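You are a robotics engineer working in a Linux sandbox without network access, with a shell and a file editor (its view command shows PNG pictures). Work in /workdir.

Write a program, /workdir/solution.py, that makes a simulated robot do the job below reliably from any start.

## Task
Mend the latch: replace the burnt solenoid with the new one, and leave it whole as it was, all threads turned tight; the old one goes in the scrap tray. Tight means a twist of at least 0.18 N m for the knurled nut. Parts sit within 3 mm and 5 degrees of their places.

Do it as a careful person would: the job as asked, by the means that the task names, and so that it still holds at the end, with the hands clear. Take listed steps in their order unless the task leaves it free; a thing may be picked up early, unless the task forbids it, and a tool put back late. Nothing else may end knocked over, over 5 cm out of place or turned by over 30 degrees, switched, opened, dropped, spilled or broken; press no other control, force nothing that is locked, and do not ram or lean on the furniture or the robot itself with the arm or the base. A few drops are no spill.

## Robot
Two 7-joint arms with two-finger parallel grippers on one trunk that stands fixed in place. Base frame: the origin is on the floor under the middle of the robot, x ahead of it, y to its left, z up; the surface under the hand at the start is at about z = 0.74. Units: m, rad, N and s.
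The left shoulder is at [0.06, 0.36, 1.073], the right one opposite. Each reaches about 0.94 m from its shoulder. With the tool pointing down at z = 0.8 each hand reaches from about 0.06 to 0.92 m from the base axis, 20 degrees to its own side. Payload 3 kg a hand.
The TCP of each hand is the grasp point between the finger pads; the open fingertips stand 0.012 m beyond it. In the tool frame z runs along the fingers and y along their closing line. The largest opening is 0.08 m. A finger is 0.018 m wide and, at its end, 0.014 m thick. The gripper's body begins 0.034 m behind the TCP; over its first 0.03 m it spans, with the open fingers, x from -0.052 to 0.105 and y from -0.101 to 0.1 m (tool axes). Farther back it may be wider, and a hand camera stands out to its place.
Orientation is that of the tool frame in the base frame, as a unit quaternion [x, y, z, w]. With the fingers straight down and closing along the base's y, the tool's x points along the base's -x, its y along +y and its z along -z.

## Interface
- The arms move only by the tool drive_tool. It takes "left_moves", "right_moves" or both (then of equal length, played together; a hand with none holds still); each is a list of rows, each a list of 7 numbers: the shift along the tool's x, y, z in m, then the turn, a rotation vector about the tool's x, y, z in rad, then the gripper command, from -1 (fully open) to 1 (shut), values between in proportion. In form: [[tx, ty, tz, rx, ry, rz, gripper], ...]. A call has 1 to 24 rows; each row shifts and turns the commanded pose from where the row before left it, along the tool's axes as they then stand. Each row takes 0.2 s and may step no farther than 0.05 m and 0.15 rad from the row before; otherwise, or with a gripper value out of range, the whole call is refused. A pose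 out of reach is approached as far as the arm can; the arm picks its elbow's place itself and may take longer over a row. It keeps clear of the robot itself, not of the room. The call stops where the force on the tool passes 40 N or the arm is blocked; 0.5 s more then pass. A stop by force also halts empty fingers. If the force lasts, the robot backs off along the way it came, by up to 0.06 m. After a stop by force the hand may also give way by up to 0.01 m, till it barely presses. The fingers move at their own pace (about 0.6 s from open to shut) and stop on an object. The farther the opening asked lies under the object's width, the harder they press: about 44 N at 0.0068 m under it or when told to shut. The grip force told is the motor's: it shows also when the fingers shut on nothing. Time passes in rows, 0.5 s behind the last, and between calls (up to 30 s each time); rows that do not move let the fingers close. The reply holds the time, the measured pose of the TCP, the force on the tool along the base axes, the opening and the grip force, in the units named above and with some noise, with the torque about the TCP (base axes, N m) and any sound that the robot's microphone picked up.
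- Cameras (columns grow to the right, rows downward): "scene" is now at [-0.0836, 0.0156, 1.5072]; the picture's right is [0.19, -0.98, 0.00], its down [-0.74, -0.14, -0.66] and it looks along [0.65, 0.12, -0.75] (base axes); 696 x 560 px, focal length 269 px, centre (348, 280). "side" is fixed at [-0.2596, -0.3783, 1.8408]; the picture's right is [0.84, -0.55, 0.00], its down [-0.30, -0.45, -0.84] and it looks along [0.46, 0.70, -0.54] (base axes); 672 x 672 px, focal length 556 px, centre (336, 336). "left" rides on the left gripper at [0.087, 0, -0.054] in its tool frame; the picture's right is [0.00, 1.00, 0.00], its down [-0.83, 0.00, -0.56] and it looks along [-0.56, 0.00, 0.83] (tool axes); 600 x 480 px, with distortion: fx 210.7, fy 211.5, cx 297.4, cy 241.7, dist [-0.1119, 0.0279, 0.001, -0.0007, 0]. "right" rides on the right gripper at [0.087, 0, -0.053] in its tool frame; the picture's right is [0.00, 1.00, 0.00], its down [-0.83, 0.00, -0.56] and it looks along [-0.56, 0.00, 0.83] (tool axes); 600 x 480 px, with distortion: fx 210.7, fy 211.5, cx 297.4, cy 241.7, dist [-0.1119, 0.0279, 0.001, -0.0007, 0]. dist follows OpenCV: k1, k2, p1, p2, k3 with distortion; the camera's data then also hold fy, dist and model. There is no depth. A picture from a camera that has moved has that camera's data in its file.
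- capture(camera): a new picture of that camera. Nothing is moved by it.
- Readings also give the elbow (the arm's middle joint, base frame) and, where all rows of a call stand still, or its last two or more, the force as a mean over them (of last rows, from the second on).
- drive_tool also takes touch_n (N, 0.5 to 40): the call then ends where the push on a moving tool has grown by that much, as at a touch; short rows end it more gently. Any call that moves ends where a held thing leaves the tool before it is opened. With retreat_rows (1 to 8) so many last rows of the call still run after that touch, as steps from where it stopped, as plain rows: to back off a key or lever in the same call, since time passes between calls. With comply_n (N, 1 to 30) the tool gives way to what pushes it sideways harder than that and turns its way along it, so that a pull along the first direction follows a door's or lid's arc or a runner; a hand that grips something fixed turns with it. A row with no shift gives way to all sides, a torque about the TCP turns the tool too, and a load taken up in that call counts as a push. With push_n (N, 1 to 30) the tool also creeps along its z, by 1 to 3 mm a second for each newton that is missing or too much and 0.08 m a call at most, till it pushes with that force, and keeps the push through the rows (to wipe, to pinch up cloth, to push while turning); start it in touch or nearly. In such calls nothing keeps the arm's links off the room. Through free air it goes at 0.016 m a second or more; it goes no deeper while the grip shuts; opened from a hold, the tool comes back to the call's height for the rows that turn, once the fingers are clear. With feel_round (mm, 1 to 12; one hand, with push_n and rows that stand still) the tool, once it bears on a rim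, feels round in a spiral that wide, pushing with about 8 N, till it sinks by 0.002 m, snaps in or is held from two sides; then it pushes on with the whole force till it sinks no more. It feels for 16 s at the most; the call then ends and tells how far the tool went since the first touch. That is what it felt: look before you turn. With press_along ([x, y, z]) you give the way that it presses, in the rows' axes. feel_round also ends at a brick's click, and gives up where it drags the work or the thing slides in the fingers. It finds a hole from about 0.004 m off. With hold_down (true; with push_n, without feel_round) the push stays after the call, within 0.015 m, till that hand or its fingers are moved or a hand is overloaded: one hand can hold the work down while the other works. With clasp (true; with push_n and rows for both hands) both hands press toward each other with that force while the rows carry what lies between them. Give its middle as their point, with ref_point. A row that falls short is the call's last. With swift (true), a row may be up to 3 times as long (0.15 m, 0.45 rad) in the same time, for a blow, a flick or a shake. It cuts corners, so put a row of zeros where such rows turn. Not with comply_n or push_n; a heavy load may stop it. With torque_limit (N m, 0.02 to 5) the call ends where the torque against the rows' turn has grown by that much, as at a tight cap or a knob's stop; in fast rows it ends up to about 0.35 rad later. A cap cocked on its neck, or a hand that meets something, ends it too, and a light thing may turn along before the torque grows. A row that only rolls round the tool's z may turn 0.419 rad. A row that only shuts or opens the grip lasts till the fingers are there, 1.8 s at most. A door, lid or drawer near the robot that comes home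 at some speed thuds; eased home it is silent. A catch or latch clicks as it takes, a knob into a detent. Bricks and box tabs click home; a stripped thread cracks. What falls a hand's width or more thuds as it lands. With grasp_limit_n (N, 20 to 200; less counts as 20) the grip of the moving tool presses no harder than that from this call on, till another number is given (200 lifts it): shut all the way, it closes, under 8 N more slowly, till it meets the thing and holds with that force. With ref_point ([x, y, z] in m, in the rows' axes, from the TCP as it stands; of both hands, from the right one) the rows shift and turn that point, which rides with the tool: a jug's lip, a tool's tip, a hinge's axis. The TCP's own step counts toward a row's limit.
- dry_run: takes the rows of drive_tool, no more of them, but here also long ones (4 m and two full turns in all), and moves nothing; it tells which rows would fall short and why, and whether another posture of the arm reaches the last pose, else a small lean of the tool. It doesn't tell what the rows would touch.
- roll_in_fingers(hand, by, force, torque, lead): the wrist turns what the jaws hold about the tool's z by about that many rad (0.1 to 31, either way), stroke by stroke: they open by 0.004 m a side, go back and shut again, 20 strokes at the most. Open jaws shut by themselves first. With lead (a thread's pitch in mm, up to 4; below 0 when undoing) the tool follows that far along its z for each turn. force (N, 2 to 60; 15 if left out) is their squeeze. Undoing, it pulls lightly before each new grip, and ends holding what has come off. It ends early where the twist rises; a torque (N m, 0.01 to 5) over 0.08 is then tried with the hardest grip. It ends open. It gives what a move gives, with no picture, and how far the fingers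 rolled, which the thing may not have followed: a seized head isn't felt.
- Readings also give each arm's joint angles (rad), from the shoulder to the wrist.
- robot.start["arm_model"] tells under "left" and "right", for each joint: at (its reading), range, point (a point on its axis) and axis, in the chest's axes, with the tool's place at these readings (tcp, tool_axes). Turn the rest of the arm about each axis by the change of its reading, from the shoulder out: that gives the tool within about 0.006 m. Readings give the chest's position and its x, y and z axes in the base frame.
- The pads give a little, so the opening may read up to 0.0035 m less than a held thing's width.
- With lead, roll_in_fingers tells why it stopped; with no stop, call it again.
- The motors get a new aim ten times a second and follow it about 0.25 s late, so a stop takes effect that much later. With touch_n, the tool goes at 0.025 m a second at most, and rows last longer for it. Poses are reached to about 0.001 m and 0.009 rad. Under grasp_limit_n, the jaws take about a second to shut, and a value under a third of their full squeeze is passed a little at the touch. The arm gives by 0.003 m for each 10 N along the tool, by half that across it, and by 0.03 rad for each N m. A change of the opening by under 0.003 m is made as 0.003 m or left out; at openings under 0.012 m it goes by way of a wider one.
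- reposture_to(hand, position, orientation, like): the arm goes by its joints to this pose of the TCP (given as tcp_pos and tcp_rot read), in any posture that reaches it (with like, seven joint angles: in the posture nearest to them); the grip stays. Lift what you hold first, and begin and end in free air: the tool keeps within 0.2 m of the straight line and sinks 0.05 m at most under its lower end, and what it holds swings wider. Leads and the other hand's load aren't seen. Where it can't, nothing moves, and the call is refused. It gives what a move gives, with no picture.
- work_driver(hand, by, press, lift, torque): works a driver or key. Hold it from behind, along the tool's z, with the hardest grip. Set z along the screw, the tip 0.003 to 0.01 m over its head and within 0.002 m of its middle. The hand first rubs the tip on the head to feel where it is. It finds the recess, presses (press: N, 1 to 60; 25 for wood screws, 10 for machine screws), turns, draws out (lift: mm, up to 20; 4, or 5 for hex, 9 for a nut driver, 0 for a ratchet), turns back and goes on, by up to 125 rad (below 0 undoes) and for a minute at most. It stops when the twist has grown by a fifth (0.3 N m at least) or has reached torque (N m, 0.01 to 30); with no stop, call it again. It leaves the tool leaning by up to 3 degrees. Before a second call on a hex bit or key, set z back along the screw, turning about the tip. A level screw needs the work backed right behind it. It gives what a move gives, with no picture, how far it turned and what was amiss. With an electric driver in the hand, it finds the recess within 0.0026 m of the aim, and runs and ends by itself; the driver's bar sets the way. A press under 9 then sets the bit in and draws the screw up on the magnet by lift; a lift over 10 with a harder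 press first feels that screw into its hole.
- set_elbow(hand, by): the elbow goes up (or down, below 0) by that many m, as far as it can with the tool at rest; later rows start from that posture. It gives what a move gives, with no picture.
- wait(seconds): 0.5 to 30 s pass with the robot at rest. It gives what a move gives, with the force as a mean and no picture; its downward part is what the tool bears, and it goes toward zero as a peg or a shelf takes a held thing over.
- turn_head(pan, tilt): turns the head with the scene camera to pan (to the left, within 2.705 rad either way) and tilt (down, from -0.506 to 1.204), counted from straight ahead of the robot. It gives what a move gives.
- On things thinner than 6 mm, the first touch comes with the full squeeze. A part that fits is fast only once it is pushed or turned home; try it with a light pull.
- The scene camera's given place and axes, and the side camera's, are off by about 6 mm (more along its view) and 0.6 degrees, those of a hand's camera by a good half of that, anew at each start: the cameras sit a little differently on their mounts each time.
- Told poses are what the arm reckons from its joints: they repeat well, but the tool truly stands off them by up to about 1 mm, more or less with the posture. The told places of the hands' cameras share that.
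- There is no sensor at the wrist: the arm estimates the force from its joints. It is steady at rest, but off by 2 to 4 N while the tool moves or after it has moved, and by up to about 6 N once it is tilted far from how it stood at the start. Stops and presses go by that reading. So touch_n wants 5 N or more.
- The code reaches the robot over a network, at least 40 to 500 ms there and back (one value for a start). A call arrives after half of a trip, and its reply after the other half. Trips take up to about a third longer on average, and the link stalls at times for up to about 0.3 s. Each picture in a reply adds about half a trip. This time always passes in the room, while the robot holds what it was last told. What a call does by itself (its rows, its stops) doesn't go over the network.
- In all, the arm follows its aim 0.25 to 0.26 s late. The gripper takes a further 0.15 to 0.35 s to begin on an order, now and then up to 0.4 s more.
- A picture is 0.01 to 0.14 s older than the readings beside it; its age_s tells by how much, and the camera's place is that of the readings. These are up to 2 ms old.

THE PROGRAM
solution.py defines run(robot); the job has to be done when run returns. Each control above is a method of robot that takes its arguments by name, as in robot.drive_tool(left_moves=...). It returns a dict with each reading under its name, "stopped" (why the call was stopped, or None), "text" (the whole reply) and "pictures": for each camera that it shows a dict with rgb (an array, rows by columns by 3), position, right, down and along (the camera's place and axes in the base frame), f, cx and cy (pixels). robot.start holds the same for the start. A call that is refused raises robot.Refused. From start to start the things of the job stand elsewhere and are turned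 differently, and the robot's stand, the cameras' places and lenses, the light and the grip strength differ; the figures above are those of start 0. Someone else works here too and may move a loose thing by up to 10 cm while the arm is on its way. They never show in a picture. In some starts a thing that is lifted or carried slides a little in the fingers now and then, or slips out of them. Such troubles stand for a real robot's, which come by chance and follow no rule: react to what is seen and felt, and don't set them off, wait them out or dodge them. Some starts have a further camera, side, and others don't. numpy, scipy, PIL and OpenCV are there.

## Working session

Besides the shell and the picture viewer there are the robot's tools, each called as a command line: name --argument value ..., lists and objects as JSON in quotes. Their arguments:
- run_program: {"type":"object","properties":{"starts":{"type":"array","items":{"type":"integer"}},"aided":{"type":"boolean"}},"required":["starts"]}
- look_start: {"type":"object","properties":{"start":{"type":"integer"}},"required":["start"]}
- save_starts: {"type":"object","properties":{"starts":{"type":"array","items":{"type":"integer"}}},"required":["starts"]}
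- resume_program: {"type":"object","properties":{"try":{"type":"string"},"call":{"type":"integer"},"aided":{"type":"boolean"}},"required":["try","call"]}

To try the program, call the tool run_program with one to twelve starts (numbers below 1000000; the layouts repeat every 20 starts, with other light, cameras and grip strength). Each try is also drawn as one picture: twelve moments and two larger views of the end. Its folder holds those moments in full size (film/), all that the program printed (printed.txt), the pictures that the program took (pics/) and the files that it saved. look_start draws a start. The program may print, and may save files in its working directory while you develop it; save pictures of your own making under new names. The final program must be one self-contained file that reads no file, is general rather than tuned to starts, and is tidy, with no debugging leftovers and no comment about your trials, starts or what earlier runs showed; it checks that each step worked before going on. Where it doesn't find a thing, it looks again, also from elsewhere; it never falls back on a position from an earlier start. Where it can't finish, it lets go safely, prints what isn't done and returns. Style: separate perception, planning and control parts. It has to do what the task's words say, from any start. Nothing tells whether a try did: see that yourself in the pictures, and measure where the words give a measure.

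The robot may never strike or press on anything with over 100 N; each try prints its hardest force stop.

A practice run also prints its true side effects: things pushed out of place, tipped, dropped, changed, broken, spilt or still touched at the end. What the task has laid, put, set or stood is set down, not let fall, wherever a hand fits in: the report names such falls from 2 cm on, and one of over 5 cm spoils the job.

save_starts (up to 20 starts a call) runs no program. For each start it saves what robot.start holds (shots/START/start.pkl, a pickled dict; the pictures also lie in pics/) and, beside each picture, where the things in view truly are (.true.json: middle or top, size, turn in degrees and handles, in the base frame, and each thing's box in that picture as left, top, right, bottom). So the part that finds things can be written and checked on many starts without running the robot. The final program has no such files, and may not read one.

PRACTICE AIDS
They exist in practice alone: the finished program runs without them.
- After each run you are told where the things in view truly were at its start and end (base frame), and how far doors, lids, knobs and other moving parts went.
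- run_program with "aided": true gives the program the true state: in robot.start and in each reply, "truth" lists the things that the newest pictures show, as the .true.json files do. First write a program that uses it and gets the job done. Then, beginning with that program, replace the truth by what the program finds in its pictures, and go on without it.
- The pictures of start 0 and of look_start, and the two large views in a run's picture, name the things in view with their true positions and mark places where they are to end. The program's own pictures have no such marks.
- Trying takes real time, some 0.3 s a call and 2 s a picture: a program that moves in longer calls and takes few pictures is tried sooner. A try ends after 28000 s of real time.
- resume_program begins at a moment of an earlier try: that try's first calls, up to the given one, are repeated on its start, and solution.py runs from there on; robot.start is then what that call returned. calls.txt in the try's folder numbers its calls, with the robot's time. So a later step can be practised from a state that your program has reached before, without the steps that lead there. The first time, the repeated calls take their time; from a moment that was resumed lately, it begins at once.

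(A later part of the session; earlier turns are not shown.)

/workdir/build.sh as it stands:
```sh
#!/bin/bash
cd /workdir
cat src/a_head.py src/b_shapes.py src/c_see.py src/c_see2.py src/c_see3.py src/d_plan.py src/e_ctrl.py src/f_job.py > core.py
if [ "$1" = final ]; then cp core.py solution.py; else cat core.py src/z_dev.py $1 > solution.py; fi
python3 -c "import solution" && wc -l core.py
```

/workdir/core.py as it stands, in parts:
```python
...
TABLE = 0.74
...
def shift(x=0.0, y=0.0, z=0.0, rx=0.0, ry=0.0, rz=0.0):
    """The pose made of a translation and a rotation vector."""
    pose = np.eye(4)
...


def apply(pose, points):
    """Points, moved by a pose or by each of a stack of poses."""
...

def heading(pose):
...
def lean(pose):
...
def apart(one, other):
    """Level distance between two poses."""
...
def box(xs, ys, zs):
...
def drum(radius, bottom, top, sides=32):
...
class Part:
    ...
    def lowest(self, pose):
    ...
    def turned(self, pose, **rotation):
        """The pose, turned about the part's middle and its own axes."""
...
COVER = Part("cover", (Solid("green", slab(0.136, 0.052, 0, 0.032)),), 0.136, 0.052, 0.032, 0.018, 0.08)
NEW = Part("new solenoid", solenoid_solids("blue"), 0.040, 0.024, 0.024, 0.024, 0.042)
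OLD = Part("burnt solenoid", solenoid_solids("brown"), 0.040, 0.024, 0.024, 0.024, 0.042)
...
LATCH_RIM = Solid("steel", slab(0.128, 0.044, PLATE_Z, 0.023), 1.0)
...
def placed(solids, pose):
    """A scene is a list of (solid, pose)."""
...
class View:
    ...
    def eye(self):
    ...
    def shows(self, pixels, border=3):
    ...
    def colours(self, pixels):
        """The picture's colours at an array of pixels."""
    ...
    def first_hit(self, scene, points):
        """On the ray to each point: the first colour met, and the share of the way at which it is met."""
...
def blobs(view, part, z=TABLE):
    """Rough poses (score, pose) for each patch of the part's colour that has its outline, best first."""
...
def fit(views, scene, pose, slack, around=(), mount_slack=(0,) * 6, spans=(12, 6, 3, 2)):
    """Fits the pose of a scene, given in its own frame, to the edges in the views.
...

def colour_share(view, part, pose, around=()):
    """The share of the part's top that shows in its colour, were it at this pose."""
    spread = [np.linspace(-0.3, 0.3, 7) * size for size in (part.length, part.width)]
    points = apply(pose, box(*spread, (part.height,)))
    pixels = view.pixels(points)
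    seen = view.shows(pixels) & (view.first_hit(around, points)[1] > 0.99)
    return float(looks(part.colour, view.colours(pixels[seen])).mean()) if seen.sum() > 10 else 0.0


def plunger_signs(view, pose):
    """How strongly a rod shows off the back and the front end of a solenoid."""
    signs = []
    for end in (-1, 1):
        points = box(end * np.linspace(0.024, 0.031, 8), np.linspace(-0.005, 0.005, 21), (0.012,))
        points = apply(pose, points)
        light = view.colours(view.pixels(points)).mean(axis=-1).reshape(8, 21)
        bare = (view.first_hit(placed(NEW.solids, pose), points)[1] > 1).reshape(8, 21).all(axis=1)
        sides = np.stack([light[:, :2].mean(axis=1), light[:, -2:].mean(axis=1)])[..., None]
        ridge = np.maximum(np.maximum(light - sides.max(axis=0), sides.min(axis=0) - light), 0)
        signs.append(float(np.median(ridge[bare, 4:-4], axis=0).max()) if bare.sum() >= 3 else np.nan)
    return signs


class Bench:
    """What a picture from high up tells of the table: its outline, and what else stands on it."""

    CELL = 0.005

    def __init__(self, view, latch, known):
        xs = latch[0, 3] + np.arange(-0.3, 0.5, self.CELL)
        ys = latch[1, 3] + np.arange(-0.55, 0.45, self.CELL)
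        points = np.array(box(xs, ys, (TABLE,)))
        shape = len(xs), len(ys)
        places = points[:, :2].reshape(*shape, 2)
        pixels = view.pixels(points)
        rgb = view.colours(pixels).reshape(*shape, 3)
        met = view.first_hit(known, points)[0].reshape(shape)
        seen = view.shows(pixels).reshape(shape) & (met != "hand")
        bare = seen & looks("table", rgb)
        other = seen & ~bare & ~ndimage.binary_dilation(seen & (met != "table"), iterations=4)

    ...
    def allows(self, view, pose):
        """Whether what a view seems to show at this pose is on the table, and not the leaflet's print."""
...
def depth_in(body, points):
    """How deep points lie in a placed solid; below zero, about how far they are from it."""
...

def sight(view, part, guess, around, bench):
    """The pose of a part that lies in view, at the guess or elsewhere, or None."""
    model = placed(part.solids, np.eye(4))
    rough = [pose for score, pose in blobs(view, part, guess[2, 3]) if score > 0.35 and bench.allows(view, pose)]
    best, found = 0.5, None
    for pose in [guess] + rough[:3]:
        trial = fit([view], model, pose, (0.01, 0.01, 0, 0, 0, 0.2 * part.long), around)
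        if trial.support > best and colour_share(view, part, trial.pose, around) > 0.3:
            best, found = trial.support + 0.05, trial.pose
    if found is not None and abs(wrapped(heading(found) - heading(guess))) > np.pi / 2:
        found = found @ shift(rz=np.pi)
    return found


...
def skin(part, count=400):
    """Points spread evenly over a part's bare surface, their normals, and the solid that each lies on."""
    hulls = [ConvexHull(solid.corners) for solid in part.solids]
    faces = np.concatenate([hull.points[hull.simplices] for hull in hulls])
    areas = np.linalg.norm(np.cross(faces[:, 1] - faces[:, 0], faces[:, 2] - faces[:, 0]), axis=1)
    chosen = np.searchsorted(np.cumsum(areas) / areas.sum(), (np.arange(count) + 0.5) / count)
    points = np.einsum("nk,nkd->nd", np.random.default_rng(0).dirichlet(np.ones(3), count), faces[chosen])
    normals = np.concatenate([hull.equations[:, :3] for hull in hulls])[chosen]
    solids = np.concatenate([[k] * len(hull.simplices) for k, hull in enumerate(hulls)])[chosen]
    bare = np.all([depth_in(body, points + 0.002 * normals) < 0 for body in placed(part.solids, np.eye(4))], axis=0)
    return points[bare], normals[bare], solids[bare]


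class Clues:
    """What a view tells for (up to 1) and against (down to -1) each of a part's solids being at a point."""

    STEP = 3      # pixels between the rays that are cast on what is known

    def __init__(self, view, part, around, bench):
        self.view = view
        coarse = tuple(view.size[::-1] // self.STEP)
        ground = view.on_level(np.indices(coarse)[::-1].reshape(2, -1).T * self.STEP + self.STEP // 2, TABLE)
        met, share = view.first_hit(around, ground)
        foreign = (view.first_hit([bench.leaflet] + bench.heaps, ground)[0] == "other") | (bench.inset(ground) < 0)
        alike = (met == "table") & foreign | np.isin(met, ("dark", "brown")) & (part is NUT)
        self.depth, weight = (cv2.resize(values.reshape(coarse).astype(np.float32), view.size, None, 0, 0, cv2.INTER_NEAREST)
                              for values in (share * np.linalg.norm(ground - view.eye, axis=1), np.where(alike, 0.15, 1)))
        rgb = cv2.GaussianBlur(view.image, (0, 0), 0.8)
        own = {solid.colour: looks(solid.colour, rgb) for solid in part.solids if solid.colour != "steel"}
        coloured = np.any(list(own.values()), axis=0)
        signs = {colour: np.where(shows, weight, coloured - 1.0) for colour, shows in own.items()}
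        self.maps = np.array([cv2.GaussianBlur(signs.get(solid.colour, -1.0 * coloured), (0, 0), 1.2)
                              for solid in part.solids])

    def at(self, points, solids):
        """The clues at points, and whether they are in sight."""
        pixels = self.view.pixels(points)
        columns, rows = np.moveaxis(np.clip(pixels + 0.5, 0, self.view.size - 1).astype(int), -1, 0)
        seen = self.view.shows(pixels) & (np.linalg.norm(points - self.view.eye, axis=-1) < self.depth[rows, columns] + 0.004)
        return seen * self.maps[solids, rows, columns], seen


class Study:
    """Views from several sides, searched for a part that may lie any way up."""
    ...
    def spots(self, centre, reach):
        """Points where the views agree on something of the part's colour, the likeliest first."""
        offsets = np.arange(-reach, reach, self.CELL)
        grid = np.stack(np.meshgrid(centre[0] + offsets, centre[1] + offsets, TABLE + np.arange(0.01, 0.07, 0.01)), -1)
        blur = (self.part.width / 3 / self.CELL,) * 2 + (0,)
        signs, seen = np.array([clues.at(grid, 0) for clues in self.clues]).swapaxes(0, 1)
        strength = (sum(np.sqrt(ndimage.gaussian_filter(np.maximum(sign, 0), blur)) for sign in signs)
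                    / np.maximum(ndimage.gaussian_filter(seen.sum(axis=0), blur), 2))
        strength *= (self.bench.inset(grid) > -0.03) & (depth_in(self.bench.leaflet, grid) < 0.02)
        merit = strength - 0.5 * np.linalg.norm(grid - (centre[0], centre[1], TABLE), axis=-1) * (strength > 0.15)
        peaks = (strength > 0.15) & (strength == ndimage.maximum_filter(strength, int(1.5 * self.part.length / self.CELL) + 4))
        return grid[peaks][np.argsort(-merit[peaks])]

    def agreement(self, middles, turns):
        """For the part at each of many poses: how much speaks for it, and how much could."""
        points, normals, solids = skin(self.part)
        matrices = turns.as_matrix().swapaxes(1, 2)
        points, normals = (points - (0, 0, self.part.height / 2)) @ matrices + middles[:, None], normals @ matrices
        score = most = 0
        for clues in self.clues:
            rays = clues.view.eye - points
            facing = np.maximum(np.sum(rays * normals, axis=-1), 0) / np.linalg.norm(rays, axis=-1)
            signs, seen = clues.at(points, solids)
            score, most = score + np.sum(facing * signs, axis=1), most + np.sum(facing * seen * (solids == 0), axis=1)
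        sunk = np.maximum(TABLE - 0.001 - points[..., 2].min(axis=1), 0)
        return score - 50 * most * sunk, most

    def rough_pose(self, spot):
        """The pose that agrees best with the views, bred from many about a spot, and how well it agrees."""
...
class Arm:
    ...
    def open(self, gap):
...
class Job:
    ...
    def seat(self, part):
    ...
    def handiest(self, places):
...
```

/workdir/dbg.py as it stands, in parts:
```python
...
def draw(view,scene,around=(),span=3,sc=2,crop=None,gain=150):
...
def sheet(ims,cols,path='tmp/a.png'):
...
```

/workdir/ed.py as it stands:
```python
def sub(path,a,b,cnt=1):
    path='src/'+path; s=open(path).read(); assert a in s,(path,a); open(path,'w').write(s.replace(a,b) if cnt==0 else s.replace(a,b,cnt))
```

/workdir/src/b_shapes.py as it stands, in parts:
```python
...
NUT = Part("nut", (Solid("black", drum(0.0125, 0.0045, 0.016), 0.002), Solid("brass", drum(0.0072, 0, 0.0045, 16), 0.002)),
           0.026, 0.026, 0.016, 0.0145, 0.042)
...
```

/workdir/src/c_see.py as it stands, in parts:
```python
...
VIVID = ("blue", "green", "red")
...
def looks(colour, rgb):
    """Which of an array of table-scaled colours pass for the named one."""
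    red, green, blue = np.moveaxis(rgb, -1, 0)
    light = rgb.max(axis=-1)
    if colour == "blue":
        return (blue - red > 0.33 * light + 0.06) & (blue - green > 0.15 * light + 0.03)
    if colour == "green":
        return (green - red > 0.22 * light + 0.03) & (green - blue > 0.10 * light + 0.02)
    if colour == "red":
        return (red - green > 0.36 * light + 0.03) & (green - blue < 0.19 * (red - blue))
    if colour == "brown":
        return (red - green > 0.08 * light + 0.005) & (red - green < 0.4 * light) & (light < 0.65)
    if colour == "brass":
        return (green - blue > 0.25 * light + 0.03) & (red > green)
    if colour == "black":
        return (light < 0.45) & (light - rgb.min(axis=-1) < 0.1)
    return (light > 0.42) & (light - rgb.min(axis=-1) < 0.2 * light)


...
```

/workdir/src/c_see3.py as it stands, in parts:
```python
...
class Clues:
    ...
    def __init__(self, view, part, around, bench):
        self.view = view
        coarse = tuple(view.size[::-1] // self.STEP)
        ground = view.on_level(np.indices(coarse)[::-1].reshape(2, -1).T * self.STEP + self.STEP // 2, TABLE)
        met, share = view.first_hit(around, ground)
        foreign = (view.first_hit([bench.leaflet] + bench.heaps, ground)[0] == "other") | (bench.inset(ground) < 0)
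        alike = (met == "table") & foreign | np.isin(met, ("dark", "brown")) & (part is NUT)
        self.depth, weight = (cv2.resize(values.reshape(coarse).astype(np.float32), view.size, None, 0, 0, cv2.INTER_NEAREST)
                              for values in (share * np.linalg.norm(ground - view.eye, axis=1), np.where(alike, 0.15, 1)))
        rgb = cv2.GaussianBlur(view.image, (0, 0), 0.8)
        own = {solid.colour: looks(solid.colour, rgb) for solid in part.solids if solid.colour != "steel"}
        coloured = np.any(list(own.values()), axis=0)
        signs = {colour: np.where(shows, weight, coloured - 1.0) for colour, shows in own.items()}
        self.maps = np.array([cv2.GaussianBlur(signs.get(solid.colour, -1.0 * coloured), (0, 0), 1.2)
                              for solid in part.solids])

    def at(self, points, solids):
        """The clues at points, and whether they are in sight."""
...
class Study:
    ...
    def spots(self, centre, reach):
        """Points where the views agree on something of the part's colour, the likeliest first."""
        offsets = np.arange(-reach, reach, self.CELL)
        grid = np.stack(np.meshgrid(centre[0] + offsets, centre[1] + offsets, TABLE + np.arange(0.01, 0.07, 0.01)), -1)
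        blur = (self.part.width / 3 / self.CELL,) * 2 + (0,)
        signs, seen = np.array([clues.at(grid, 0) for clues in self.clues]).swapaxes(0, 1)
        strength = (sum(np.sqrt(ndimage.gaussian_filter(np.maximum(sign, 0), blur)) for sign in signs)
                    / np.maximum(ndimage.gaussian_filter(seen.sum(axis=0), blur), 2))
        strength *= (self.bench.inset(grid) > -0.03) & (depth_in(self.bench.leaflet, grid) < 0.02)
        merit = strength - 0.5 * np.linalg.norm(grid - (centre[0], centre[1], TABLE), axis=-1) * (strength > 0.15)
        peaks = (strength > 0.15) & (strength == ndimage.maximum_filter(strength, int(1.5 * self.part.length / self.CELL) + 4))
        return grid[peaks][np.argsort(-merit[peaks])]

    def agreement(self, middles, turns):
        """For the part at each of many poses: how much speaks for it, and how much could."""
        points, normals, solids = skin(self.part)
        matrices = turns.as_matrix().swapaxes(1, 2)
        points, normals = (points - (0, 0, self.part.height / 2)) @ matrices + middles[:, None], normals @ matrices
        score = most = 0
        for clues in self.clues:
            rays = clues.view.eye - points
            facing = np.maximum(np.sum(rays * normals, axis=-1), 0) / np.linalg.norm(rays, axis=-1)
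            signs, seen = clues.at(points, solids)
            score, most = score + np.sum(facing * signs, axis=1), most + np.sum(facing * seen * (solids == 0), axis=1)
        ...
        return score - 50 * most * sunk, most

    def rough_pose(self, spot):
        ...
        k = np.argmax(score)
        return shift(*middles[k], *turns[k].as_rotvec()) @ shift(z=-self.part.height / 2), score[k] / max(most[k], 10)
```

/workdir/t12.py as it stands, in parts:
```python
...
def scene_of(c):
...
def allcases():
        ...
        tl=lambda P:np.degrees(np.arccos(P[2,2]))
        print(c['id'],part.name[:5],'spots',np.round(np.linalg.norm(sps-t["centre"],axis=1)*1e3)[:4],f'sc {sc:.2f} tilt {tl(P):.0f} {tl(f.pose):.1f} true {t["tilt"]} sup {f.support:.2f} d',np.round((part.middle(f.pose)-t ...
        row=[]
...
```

View /workdir/tmp/a.png

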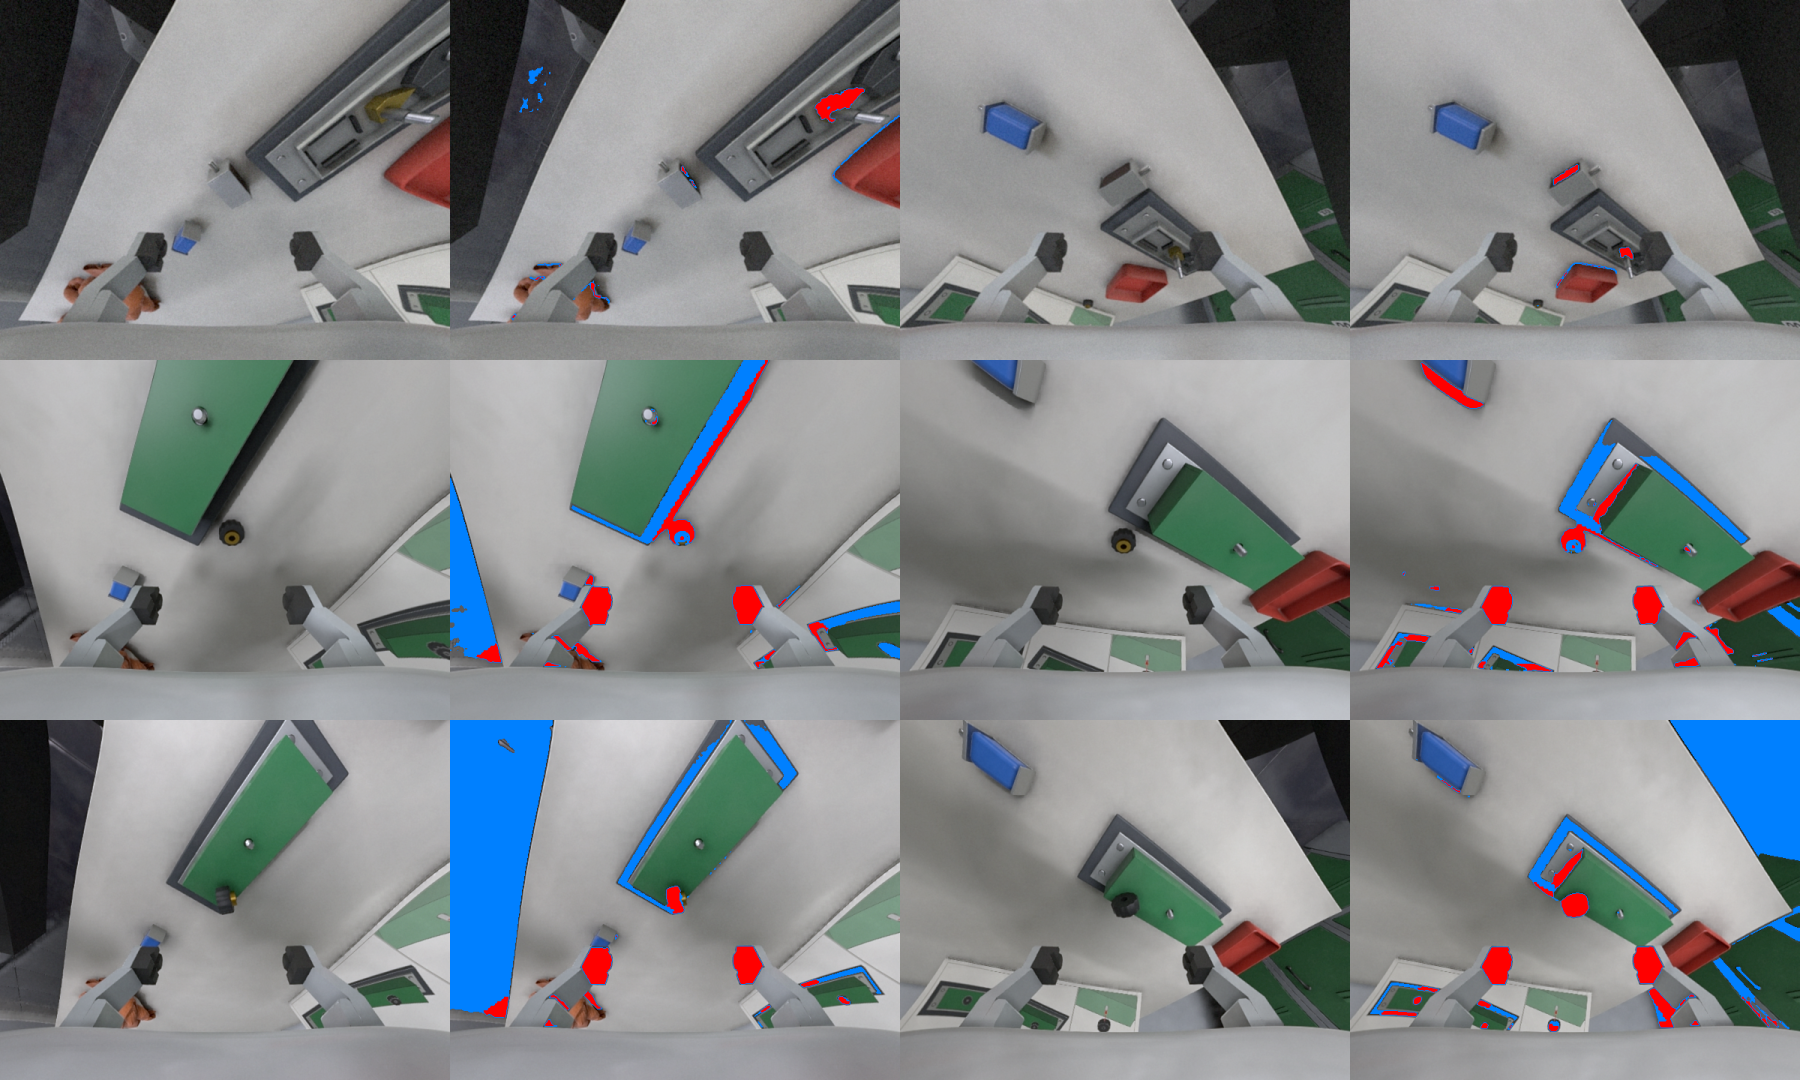

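```bash
cd /workdir; python3 - <<'E'
from ed import sub
sub('c_see.py','''        return (blue - red > 0.33 * light + 0.06) & (blue - green > 0.15 * light + 0.03)''','''        return (blue - red > 0.36 * light + 0.025) & (blue - green > 0.17 * light + 0.012)''')
sub('c_see.py','''        return (red - green > 0.08 * light + 0.005) & (red - green < 0.4 * light) & (light < 0.65)''','''        return (abs(red - green - 0.24 * light) < 0.16 * light - 0.005) & (light < 0.65) & ~looks("brass", rgb)''')
sub('c_see3.py','''        own = {solid''','''        if part is NUT:
            weight *= np.clip(3.0 - 6.5 * rgb.min(axis=-1), 0.3, 1)
        own = {solid''')
sub('c_see3.py','''            facing = np.maximum(np.sum(rays * normals, axis=-1), 0) / np.linalg.norm(rays, axis=-1)
''','''            facing = np.maximum(np.sum(rays * normals, axis=-1), 0) / np.linalg.norm(rays, axis=-1) ** 3
''')
sub('c_see3.py','''score[k] / max(most[k], 10)''','''score[k] / max(most[k], 100)''')
sub('c_see3.py','''clues.at(grid, 0) for''','''clues.at(grid, -1) for''')
sub('c_see3.py','''        self.maps = np.array([cv2.GaussianBlur(signs.get(solid.colour, -1.0 * coloured), (0, 0), 1.2)
                              for solid in part.solids])
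''','''        maps = [signs.get(solid.colour, -1.0 * coloured) for solid in part.solids] + [weight * coloured]
        self.maps = np.array([cv2.GaussianBlur(np.float32(signs), (0, 0), 1.0) for signs in maps])
''')
sub('c_see3.py','''np.maximum(sign, 0)''','''sign''')
E
./build.sh; python3 t12.py '[0,1,2,3]'; python3 t12.py '[0,1,3]'
```

```text
1540 core.py
3/0 nut spots [  2. 156. 136. 161.] sc 0.93 tilt 179 179.4 true 180 sup 0.89 d [ 0.5 -0.2  0.8] low 0.7 [1.4 0.  2.2]
3/1 nut spots [  3. 142. 123.] sc 0.68 tilt 89 90.1 true 90 sup 0.97 d [ 0.7 -0.4 -0.1] low 5.4 [1.3 0.  2.3]
3/2 burnt spots [ 10.  89. 149.] sc 0.80 tilt 47 54.6 true 29 sup 0.52 d [ 0.5 -6.5  2.7] low 0.6 [1.  0.  1.2]
3/3 burnt spots [182.   7.] sc -0.18 tilt 163 164.7 true 180 sup 0.92 d [ 88.7 163.3 -25.6] low -31.3 [0.7 0.  1.4]
3/4 burnt spots [15. 98.] sc 0.86 tilt 69 74.4 true 75 sup 0.55 d [ 2.  -5.6  2.2] low 3.4 [0.9 0.  1.5]
3/5 burnt spots [ 12. 149.] sc 0.74 tilt 99 97.3 true 98 sup 0.66 d [-4.5 -3.1  0. ] low 1.5 [0.8 0.  1.5]
3/6 burnt spots [  9. 109.  62.] sc 0.65 tilt 94 86.3 true 90 sup 0.67 d [ 6.6 -4.1  2. ] low 0.4 [0.9 0.  1.7]
3/7 new s spots [9.] sc 0.87 tilt 82 86.3 true 90 sup 0.92 d [0.6 5.9 1.4] low 0.4 [0.9 0.  1.7]
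3/8 new s spots [9.] sc 0.84 tilt 85 90.7 true 90 sup 0.84 d [2.9 4.1 0.9] low 0.7 [0.8 0.  1.3]
3/9 new s spots [16.] sc 0.84 tilt 15 19.0 true 20 sup 0.82 d [-4.6  2.7 -1. ] low 1.1 [0.6 0.  1.4]
3/10 new s spots [11.] sc 0.78 tilt 15 18.0 true 17 sup 0.77 d [-1.5 -4.8 -0.7] low 0.7 [0.7 0.  1.5]
3/11 new s spots [9.] sc 0.91 tilt 81 89.9 true 90 sup 0.90 d [-0.1 -5.8  1.7] low 1.6 [0.8 0.  1.5]
3/12 new s spots [5.] sc 0.11 tilt 179 179.0 true 180 sup 0.98 d [-4.6 -2.6  0.3] low -0.1 [0.8 0.  1.5]
8/0 nut spots [ 40.   2. 124. 136.] sc 0.36 tilt 11 13.1 true 180 sup 0.27 d [-23.3   4.6  -2.9] low -4.3 [1.2 0.  2.2]
8/1 nut spots [  5.  72.  86. 124.] sc 0.96 tilt 172 178.7 true 180 sup 0.89 d [ 1.  -0.3  0.5] low 0.3 [1.3 0.  2.2]
8/2 nut spots [ 6. 77. 79.] sc 0.82 tilt 91 90.1 true 90 sup 0.95 d [ 1.4 -0.5  0.1] low 1.6 [1.3 0.  2.4]
8/3 nut spots [  2.  76.  70. 107.] sc 0.88 tilt 89 89.7 true 90 sup 0.88 d [ 1.2 -0.5  0.1] low 4.6 [1.2 0.  2.2]
8/4 nut spots [ 44.  47. 141. 149.] sc 0.42 tilt 63 57.6 true 90 sup 0.40 d [ 21.1  -8.5 -47.9] low -43.4 [1.3 0.  2.2]
8/5 cover spots [42.] sc 0.94 tilt 146 151.9 true 28 sup 1.00 d [ 1.  -0.8  0.8] low 0.4 [1.1 0.  2.6]
3/0 nut spots [  2. 135. 156. 130.] sc 0.96 tilt 175 179.8 true 180 sup 0.90 d [ 0.5 -0.2  0.8] low 0.8 [1.  0.  1.6]
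3/1 nut spots [  3. 142. 115.] sc 0.66 tilt 88 90.2 true 90 sup 0.96 d [ 0.7 -0.5 -0.2] low 5.3 [1.  0.  1.6]
3/2 burnt spots [13.] sc 0.81 tilt 47 53.6 true 29 sup 0.56 d [ 0.1 -7.   2.7] low 0.2 [0.7 0.  1.3]
3/3 burnt spots [179.   7.] sc 0.00 tilt 157 160.1 true 180 sup 0.42 d [ 93.9 134.4 -25.6] low -32.8 [0.7 0.  1.2]
3/4 burnt spots [15. 98.] sc 0.88 tilt 74 73.3 true 75 sup 0.53 d [ 1.9 -5.9  2.3] low 3.8 [0.7 0.  1.2]
3/5 burnt spots [ 11. 146.] sc 0.82 tilt 93 96.6 true 98 sup 0.65 d [-4.5 -3.   0.4] low 2.2 [0.6 0.  1.2]
3/6 burnt spots [  9.  95. 146.] sc 0.54 tilt 51 70.7 true 90 sup 0.47 d [ 6.4 -4.   2.9] low -1.5 [0.7 0.  1.2]
3/7 new s spots [9.] sc 0.88 tilt 81 88.0 true 90 sup 0.87 d [0.4 5.7 1. ] low 0.1 [0.7 0.  1.2]
3/8 new s spots [9.] sc 0.86 tilt 86 91.9 true 90 sup 0.87 d [2.8 4.  1.1] low 0.7 [0.7 0.  1.2]
3/9 new s spots [15.] sc 0.91 tilt 60 68.3 true 20 sup 0.78 d [-4.8  2.5  0.4] low 0.9 [0.7 0.  1.2]
3/10 new s spots [11.] sc 0.79 tilt 16 18.6 true 17 sup 0.85 d [-1.5 -4.7 -0.4] low 0.8 [0.7 0.  1.2]
3/11 new s spots [9.] sc 0.93 tilt 81 90.1 true 90 sup 0.94 d [ 0.1 -5.9  1.4] low 1.1 [0.6 0.  1.1]
3/12 new s spots [7.] sc 0.15 tilt 178 179.1 true 180 sup 0.98 d [-4.5 -2.4  0.3] low -0.1 [0.6 0.  1.3]
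8/0 nut spots [  2. 124. 138.] sc 0.99 tilt 175 178.0 true 180 sup 0.83 d [ 0.7 -0.3  0.4] low -0.0 [0.9 0.  1.6]
8/1 nut spots [  2.  67.  90. 124.] sc 1.08 tilt 173 179.0 true 180 sup 0.88 d [ 1.  -0.3  0.5] low 0.3 [0.9 0.  1.6]
8/2 nut spots [ 6. 77. 79.] sc 0.80 tilt 88 89.7 true 90 sup 0.96 d [ 1.4 -0.4  0.3] low 1.8 [0.9 0.  1.7]
8/3 nut spots [  2.  86.  79. 104.] sc 0.88 tilt 89 90.1 true 90 sup 0.86 d [ 1.3 -0.4  0.1] low 4.6 [0.9 0.  1.8]
8/4 nut spots [  9. 176. 149.] sc 0.86 tilt 88 90.1 true 90 sup 0.85 d [0.6 0.  0.2] low 4.6 [1.  0.  1.8]
8/5 cover spots [22.] sc 0.97 tilt 149 151.8 true 28 sup 1.00 d [ 1.  -0.7  0.9] low 0.3 [0.8 0.  2.1]
```

```bash
cd /workdir; python3 - <<'E'
import re
s=open('src/c_see2.py').read()
a=s.index('class Bench:'); b=s.index('def sight(')
bench=s[a:b]
s3=open('src/c_see3.py').read()
skin=s3[:s3.index('class Clues:')]; rest=s3[s3.index('class Clues:'):]
skin=skin.replace('''    bare = np.all([depth_in(body, points + 0.002 * normals) < 0 for body in placed(part.solids, np.eye(4))], axis=0)
''','''    bare = np.all([depth_in(body, points + out * normals) < 0 for body in placed(part.solids, np.eye(4))
                   for out in (0.001, 0.002, 0.003)], axis=0)
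''')
open('src/c_see2.py','w').write(bench+skin+'''def colour_share(view, part, pose, around=()):
    """The share of the part's main colour that shows where it should, were the part at this pose."""
    points, normals, solids = skin(part)
    points = apply(pose, points)
    rays = view.eye - points
    facing = np.sum(rays * (normals @ pose[:3, :3].T), axis=1) > 0.4 * np.linalg.norm(rays, axis=1)
    pixels = view.pixels(points)
    seen = facing & (solids == 0) & view.shows(pixels) & (view.first_hit(around, points)[1] > 0.99)
    return float(looks(part.colour, view.colours(pixels[seen])).mean()) if seen.sum() > 8 else 0.0


def facing_like(part, pose, other):
    """The pose, or the same with the part's ends swapped: whichever points more like the other."""
    return pose if pose[:3, 0] @ other[:3, 0] >= 0 else part.turned(pose, rz=np.pi)


def sight(view, part, guess, around, bench):
    """The pose of a part that stands upright in view, at the guess or elsewhere, or None."""
    model = placed(part.solids, np.eye(4))
    rough = [pose for score, pose in blobs(view, part) if score > 0.35 and bench.allows(view, pose)]
    best, found = 0.5, None
    for pose in [guess] + rough[:3]:
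        trial = fit([view], model, pose, (0.01, 0.01, 0, 0, 0, 0.2 * part.long), around)
        if trial.support > best and colour_share(view, part, trial.pose, around) > 0.3:
            best, found = trial.support + 0.05, facing_like(part, trial.pose, guess)
    return found


def in_fingers(view, part, offset, around, resting):
    """The pose of a held part in the hand's frame, or None.

    While it rests it may stand anywhere between the pads; once lifted it may sink and tip.
    """
    slack = (0.006, 0.002, 0, 0, 0, 0.01 * part.long) if resting else (0, 0, 0.006, 0, 0.1 * part.long, 0)
    found = fit([view], placed(part.solids, np.eye(4)), view.hand @ offset, slack, around)
    return np.linalg.inv(view.hand) @ found.pose if found.support > 0.45 else None


def plunger_signs(view, pose):
    """How strongly a rod shows off the back and the front end of an upright solenoid."""
    signs = []
    for end in (-1, 1):
        points = box(end * np.linspace(0.024, 0.031, 8), np.linspace(-0.005, 0.005, 21), (0.012,))
        points = apply(pose, points)
        light = view.colours(view.pixels(points)).mean(axis=-1).reshape(8, 21)
        bare = (view.first_hit(placed(NEW.solids, pose), points)[1] > 1).reshape(8, 21).all(axis=1)
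        sides = np.stack([light[:, :2].mean(axis=1), light[:, -2:].mean(axis=1)])[..., None]
        ridge = np.maximum(np.maximum(light - sides.max(axis=0), sides.min(axis=0) - light), 0)
        signs.append(np.median(ridge[bare, 4:-4], axis=0).max() if bare.sum() >= 3 else 0.0)
    return signs


def plunger_ahead(views, pose):
    """An upright solenoid's pose with its x toward the plunger, or None where the views leave that open."""
    back, front = np.sum([plunger_signs(view, pose) for view in views], axis=0)
    if max(back, front) < max(0.12, 2.5 * min(back, front)):
        return None
    return pose if front > back else NEW.turned(pose, rz=np.pi)


def hole_sign(views, pose):
    """How plainly the stud's hole shows in the top of a cover at this pose; below zero if the face is blank."""
    sign = 0.0
    for view in views:
        centre, ring = (looks("green", view.colours(view.pixels(apply(pose, drum(radius, *[COVER.height] * 2))))).mean()
                        for radius in (0.0015, 0.009))
        ray = view.eye - apply(pose, (0, 0, COVER.height))
        sign += max(ray @ pose[:3, 2], 0) / np.linalg.norm(ray) * (ring - centre - 0.3)
    return sign


def levelled(part, pose):
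    """The pose with the part flat on the table if it is nearly so, else None."""
    axis = np.argmax(abs(pose[2, :3]))
    up, middle = pose[:3, axis] * np.sign(pose[2, axis]), part.middle(pose)
    angle, turn = np.arccos(min(up[2], 1.0)), np.cross(up, (0, 0, 1))
    flat = shift(*middle, *turn * angle / max(np.linalg.norm(turn), 1e-9)) @ shift(*-middle) @ pose
    above = part.lowest(flat) - TABLE
    return shift(z=-above) @ flat if angle < 0.1 and abs(above) < 0.003 else None


def sits(part, pose, seat):
    """Whether a pose is that of the seat. The nut may stand anywhere on its stud."""
    above = pose[2, 3] - seat[2, 3]
    return (apart(pose, seat) < 0.0025 and lean(pose) < 0.08 and -0.003 < above < (0.008 if part is NUT else 0.003)
            and (not part.long or abs(np.sin(heading(pose) - heading(seat))) < 0.07))


def in_tray(pose, tray):
    return np.all(abs(apply(np.linalg.inv(tray), OLD.middle(pose))) < (0.045, 0.033, 0.024))


''')
rest=rest.replace('''        merit = strength - 0.5 * np.linalg.norm(grid - (centre[0], centre[1], TABLE), axis=-1) * (strength > 0.15)
        peaks = (strength > 0.15) & (strength == ndimage.maximum_filter(strength, int(1.5 * self.part.length / self.CELL) + 4))
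        return grid[peaks][np.argsort(-merit[peaks])]
''','''        strength *= np.all([depth_in(body, grid) < 0 for body in self.around if body[0] is not LATCH_RIM], axis=0)
        peaks = (strength > 0.15) & (strength == ndimage.maximum_filter(strength, int(1.5 * self.part.length / self.CELL)))
        merit = strength[peaks] - np.linalg.norm(grid[peaks][:, :2] - centre[:2], axis=1)
        return grid[peaks][np.argsort(-merit)]
''')
rest=rest.replace('''        return score - 50 * most * sunk, most
''','''        return score - 50 * most * sunk + 0.03 * most * matrices[:, 2, 2], most
''')
rest+='''
    def find(self, centre):
        """The part's pose if the views show it near a point, else None."""
        model = placed(self.part.solids, np.eye(4))
        best, pose = 1.0, None
        for spot in self.spots(centre, 0.14)[:4]:
            rough, share = self.rough_pose(spot)
            found = fit(self.views, model, rough, (0.003,) * 3 + (0.1,) * 3, self.around, spans=(5, 3, 2))
            merit = found.support + min(share, 0.7)
            if share > 0.2 and found.support > 0.4 and merit > best:
                best, pose = merit, found.pose
            if best > 1.2:
                break
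        return None if pose is None else self.settled(self.right_way_up(pose))

    def right_way_up(self, pose):
        """Of the poses that have the same outline, the true one; where it does not matter, the handiest."""
        part = self.part
        if part is NUT:
            return part.turned(pose, rz=np.arctan2(pose[2, 1], pose[2, 0]))
        if part is COVER:
            return max(pose, part.turned(pose, rx=np.pi), key=lambda turned: hole_sign(self.views, turned))
        return pose if part is NEW else min((part.turned(pose, rx=k * np.pi / 2) for k in range(4)), key=lean)

    def settled(self, pose):
        """The pose; if the part lies flat on the table, fitted anew along the table."""
        flat = levelled(self.part, pose)
        if flat is None:
            return pose
        frame = shift(*self.part.middle(flat))
        model = placed(self.part.solids, np.linalg.inv(frame) @ flat)
        found = fit(self.views, model, frame, (0.002, 0.002, 0, 0, 0, 0.05), self.around, spans=(3, 2))
        return flat if self.part is OLD else found.pose @ model[0][1]


'''
open('src/c_see3.py','w').write(rest)
E
./build.sh; cat > t13.py <<'E'
from t12 import *
import core
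_r=Study.rough_pose
def rp(s,spot):
    r=_r(s,spot); print('      share %.2f'%r[1],end=''); return r
Study.rough_pose=rp
for c,bench in allcases():
    part=c['P']; t=c['truth'][c['part']]; views=c['views']; around=scene_of(c); t0=time.time(); S=Study(views,part,around,bench)
    P=S.find(np.array(t['centre'])+[0.03,0.02,0])
    if P is None: print(c['id'],'NONE'); continue
    print(' ',c['id'],part.name[:5],f'tilt {np.degrees(lean(P)):.1f} true {t["tilt"]} d',np.round((part.middle(P)-t['centre'])*1e3,1),'low %.1f'%(1e3*(part.lowest(P)-TABLE)),'%.1fs'%(time.time()-t0), [round(hole_sign(views,Q),2) for Q in (P,part.turned(P,rx=np.pi))] if part is COVER else '')
E
python3 t13.py
```

```text
1599 core.py
      share 0.91  3/0 nut tilt 180.0 true 180 d [ 0.5 -0.2  0. ] low 0.0 3.7s 
      share 0.68  3/1 nut tilt 90.0 true 90 d [ 0.7 -0.4 -0.5] low 0.0 3.9s 
      share 0.86      share -1.07      share 0.00  3/2 burnt tilt 38.3 true 29 d [ 0.3 -6.4  2.7] low 13.9 5.6s 
      share 0.00      share 0.083/3 NONE
      share 0.92  3/4 burnt tilt 15.6 true 75 d [ 2.2 -5.7  2. ] low 16.4 2.6s 
      share 0.84  3/5 burnt tilt 14.7 true 98 d [-4.5 -3.1  0.1] low 1.5 2.3s 
      share 0.58      share -0.09      share 0.00  3/6 burnt tilt 15.8 true 90 d [ 6.4 -3.3  2.8] low -0.1 6.1s 
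      share 0.92  3/7 new s tilt 90.0 true 90 d [0.4 5.8 0. ] low 0.0 2.6s 
      share 0.87  3/8 new s tilt 90.0 true 90 d [2.6 3.8 0. ] low 0.0 2.6s 
      share 0.91  3/9 new s tilt 19.2 true 20 d [-4.6  2.8 -1. ] low 14.0 2.6s 
      share 0.86  3/10 new s tilt 18.0 true 17 d [-1.5 -4.8 -0.7] low 0.7 2.8s 
      share 0.92  3/11 new s tilt 89.8 true 90 d [-0.1 -5.8  1.7] low 14.6 2.4s 
      share 0.36  3/12 new s tilt 180.0 true 180 d [-4.5 -2.5  0. ] low 0.0 2.6s 
      share 0.41      share 0.94  8/0 nut tilt 180.0 true 180 d [ 0.7 -0.4  0. ] low 0.0 6.1s 
      share 0.93  8/1 nut tilt 180.0 true 180 d [ 1.  -0.3  0. ] low 0.0 3.7s 
      share 0.81  8/2 nut tilt 90.0 true 90 d [ 1.4 -0.6 -0.5] low 0.0 3.6s 
      share 0.88  8/3 nut tilt 89.7 true 90 d [ 1.2 -0.5  0.1] low 45.5 3.5s 
      share 0.41      share 0.36      share 0.00      share -0.118/4 NONE
      share 0.99  8/5 cover tilt 28.1 true 28 d [ 1.  -0.8  0.8] low 0.4 3.5s [np.float64(1.52), np.float64(0.0)]
```

```bash
cd /workdir; python3 - <<'E'
from ed import sub
sub('c_see.py','''        return (abs(red - green - 0.24 * light) < 0.16 * light - 0.005) & (light < 0.65) & ~looks("brass", rgb)''','''        return ((red - green > 0.08 * light + 0.003) & (red - green < 0.36 * light + 0.03) & (light < 0.65)
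                & ~looks("brass", rgb))''')
E
./build.sh; cat > t14.py <<'E'
from t12 import *
ims=[]
for c,bench in allcases():
    if c['id'] not in ('8/4','3/3','3/6'): continue
    part=c['P']; t=c['truth'][c['part']]; views=c['views']; around=scene_of(c); S=Study(views,part,around,bench)
    print(c['id'],np.round((S.spots(np.array(t['centre']),0.14)-t['centre'])*1e3))
    for cl in S.clues:
        cl.view.hides=[]; im=draw(cl.view,[],sc=1); m=cl.maps[0]; o=im.copy(); o[m>-0.5]=(0,128,0); o[m>0.0]=(255,128,0); o[m>0.5]=(0,0,255)
        p=np.clip(cl.view.pixels(np.array(t['centre'])).round().astype(int),55,cl.view.size-55)
        ims+=[cv2.resize(x[p[1]-55:p[1]+55,p[0]-55:p[0]+55],None,fx=2,fy=2) for x in (im,o)]
sheet(ims,8)
E
python3 t14.py
```

```text
1600 core.py
3/3 [[   5.    0.   -2.]
 [ 110.  140.   -2.]
 [-130.  -10.    8.]]
3/6 [[ 10.   0.   8.]
 [-60.  15.   8.]
 [105.  30.   8.]]
8/4 [[  15.  -15.  -38.]
 [  20.   20.  -38.]
 [-140.   45.    2.]
 [-140.   -5.    2.]
 [-140.  -95.    2.]
 [-140. -140.    2.]
 [ -50.   55.  -48.]
 [ -10. -140.  -28.]]
```

View /workdir/tmp/a.png

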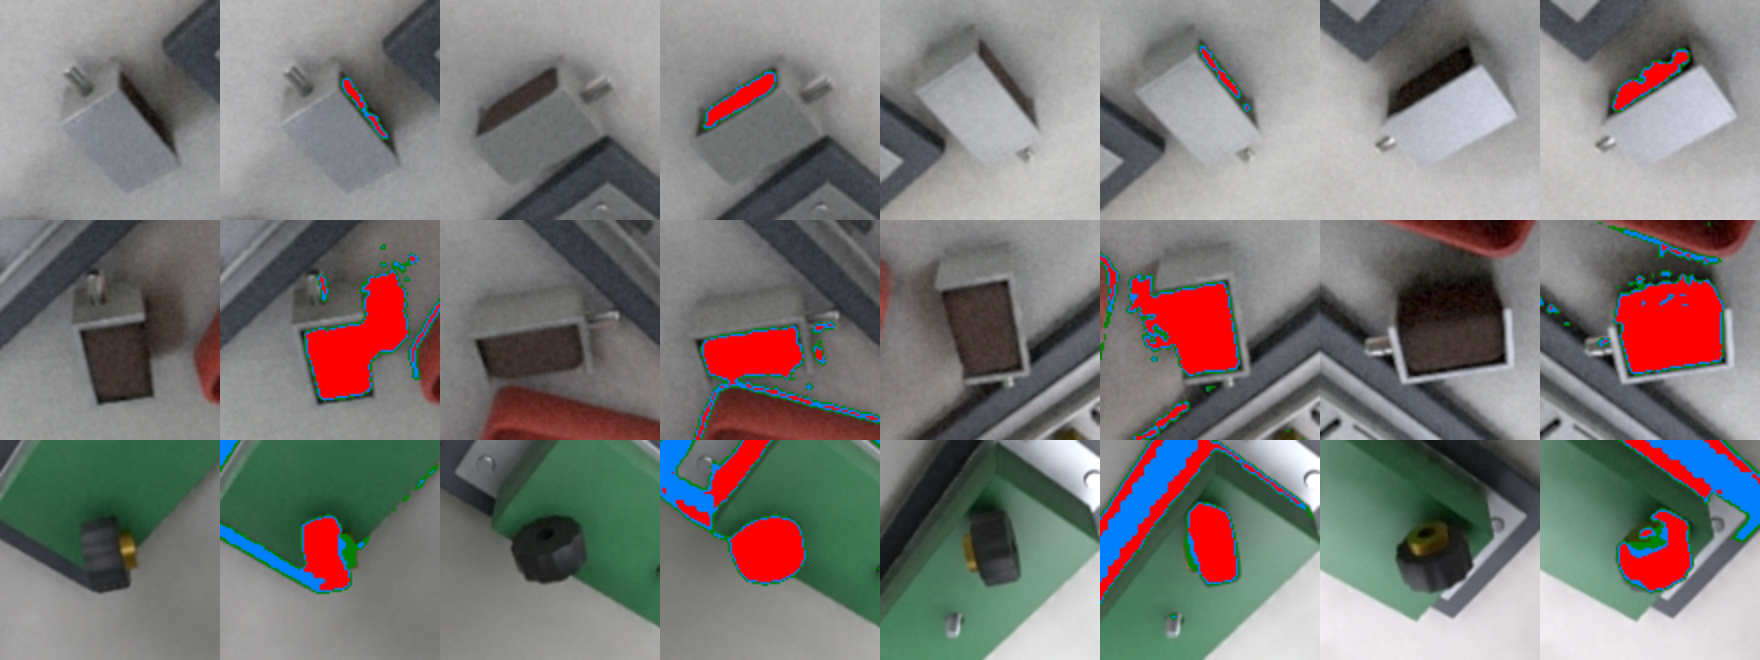

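```bash
cd /workdir; python3 - <<'E'
from ed import sub
sub('c_see3.py','''        if part is NUT:
            weight *= np.clip(3.0 - 6.5 * rgb.min(axis=-1), 0.3, 1)
''','''        if part.colour not in VIVID:
            weight *= np.clip(2.5 - 6.0 * rgb.min(axis=-1), 0.2, 1)
''')
sub('c_see3.py','''np.where(shows, weight, coloured - 1.0)''','''np.where(shows, weight, -against * ~coloured)''')
sub('c_see3.py','''        coloured = np.any(''','''        against = np.clip(3.0 * rgb.max(axis=-1) - 0.3, 0, 1)
        coloured = np.any(''')
sub('c_see3.py','''blur), 2))''','''blur), 3))''')
sub('c_see3.py','''        peaks = (strength > 0.15) & (strength == ndimage.maximum_filter(strength, int(1.5 * self.part.length / self.CELL)))
''','''        window = (int(1.5 * self.part.length / self.CELL),) * 2 + (5,)
        peaks = (strength > 0.1) & (strength == ndimage.maximum_filter(strength, window))
''')
sub('c_see3.py',''' + 0.03 * most * matrices[:, 2, 2], most''',''' + 0.03 * most * matrices[:, 2, 2] * (self.part is NEW), most''')
E
./build.sh; sed -i "s/^Study.rough_pose=rp/Study.rough_pose=rp\n_f=core.fit\ndef ff(*a,**k):\n    r=_f(*a,**k); print(' sup %.2f'%r.support,end=''); return r\ncore.fit=ff/" t13.py; python3 t13.py
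```

```text
1602 core.py
      share 0.88 sup 0.89 sup 0.84  3/0 nut tilt 180.0 true 180 d [ 0.5 -0.2  0. ] low 0.0 3.4s 
      share 0.60 sup 0.96 sup 0.96  3/1 nut tilt 90.0 true 90 d [ 0.7 -0.4 -0.5] low 0.0 3.7s 
      share 0.81 sup 0.55  3/2 burnt tilt 29.5 true 29 d [ 0.6 -7.1  2.1] low 13.3 2.7s 
      share 0.38 sup 0.81      share 0.00 sup 1.00      share 0.00 sup 0.08      share -0.03 sup 0.23 sup 0.32  3/3 burnt tilt 0.0 true 180 d [ 6.5 -1.8  0. ] low 0.0 6.8s 
      share 0.91 sup 0.56  3/4 burnt tilt 16.9 true 75 d [ 2.  -5.5  2.2] low 16.4 2.5s 
      share 0.81 sup 0.67  3/5 burnt tilt 14.7 true 98 d [-4.5 -3.1  0.1] low 1.5 2.6s 
      share 0.87 sup 0.68 sup 0.49  3/6 burnt tilt 0.0 true 90 d [ 6.6 -4.   0. ] low 0.0 2.6s 
      share 0.85 sup 0.91 sup 0.68  3/7 new s tilt 90.0 true 90 d [0.4 5.8 0. ] low 0.0 2.4s 
      share 0.88 sup 0.83 sup 0.72  3/8 new s tilt 90.0 true 90 d [2.6 3.8 0. ] low 0.0 2.6s 
      share 0.91 sup 0.82  3/9 new s tilt 19.2 true 20 d [-4.6  2.8 -1. ] low 14.0 2.3s 
      share 0.86 sup 0.78  3/10 new s tilt 18.1 true 17 d [-1.5 -4.8 -0.7] low 0.7 2.2s 
      share 0.91 sup 0.90  3/11 new s tilt 89.8 true 90 d [-0.1 -5.8  1.7] low 14.6 2.0s 
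      share 0.36 sup 0.98 sup 0.98  3/12 new s tilt 180.0 true 180 d [-4.5 -2.5  0. ] low 0.0 2.2s 
      share 0.92 sup 0.83 sup 0.82  8/0 nut tilt 180.0 true 180 d [ 0.7 -0.3  0. ] low 0.0 3.1s 
      share 0.93 sup 0.89 sup 0.87  8/1 nut tilt 180.0 true 180 d [ 1.  -0.3  0. ] low 0.0 3.5s 
      share 0.77 sup 0.96 sup 0.94  8/2 nut tilt 90.0 true 90 d [ 1.4 -0.5 -0.5] low 0.0 3.2s 
      share 0.94 sup 0.86  8/3 nut tilt 89.7 true 90 d [ 1.2 -0.5  0.1] low 45.5 3.5s 
      share 0.90 sup 0.87  8/4 nut tilt 90.2 true 90 d [ 0.6 -0.1  0.1] low 45.6 3.4s 
      share 0.96 sup 1.00  8/5 cover tilt 28.0 true 28 d [ 1.  -0.8  0.8] low 0.4 3.5s [np.float64(1.53), np.float64(0.0)]
```

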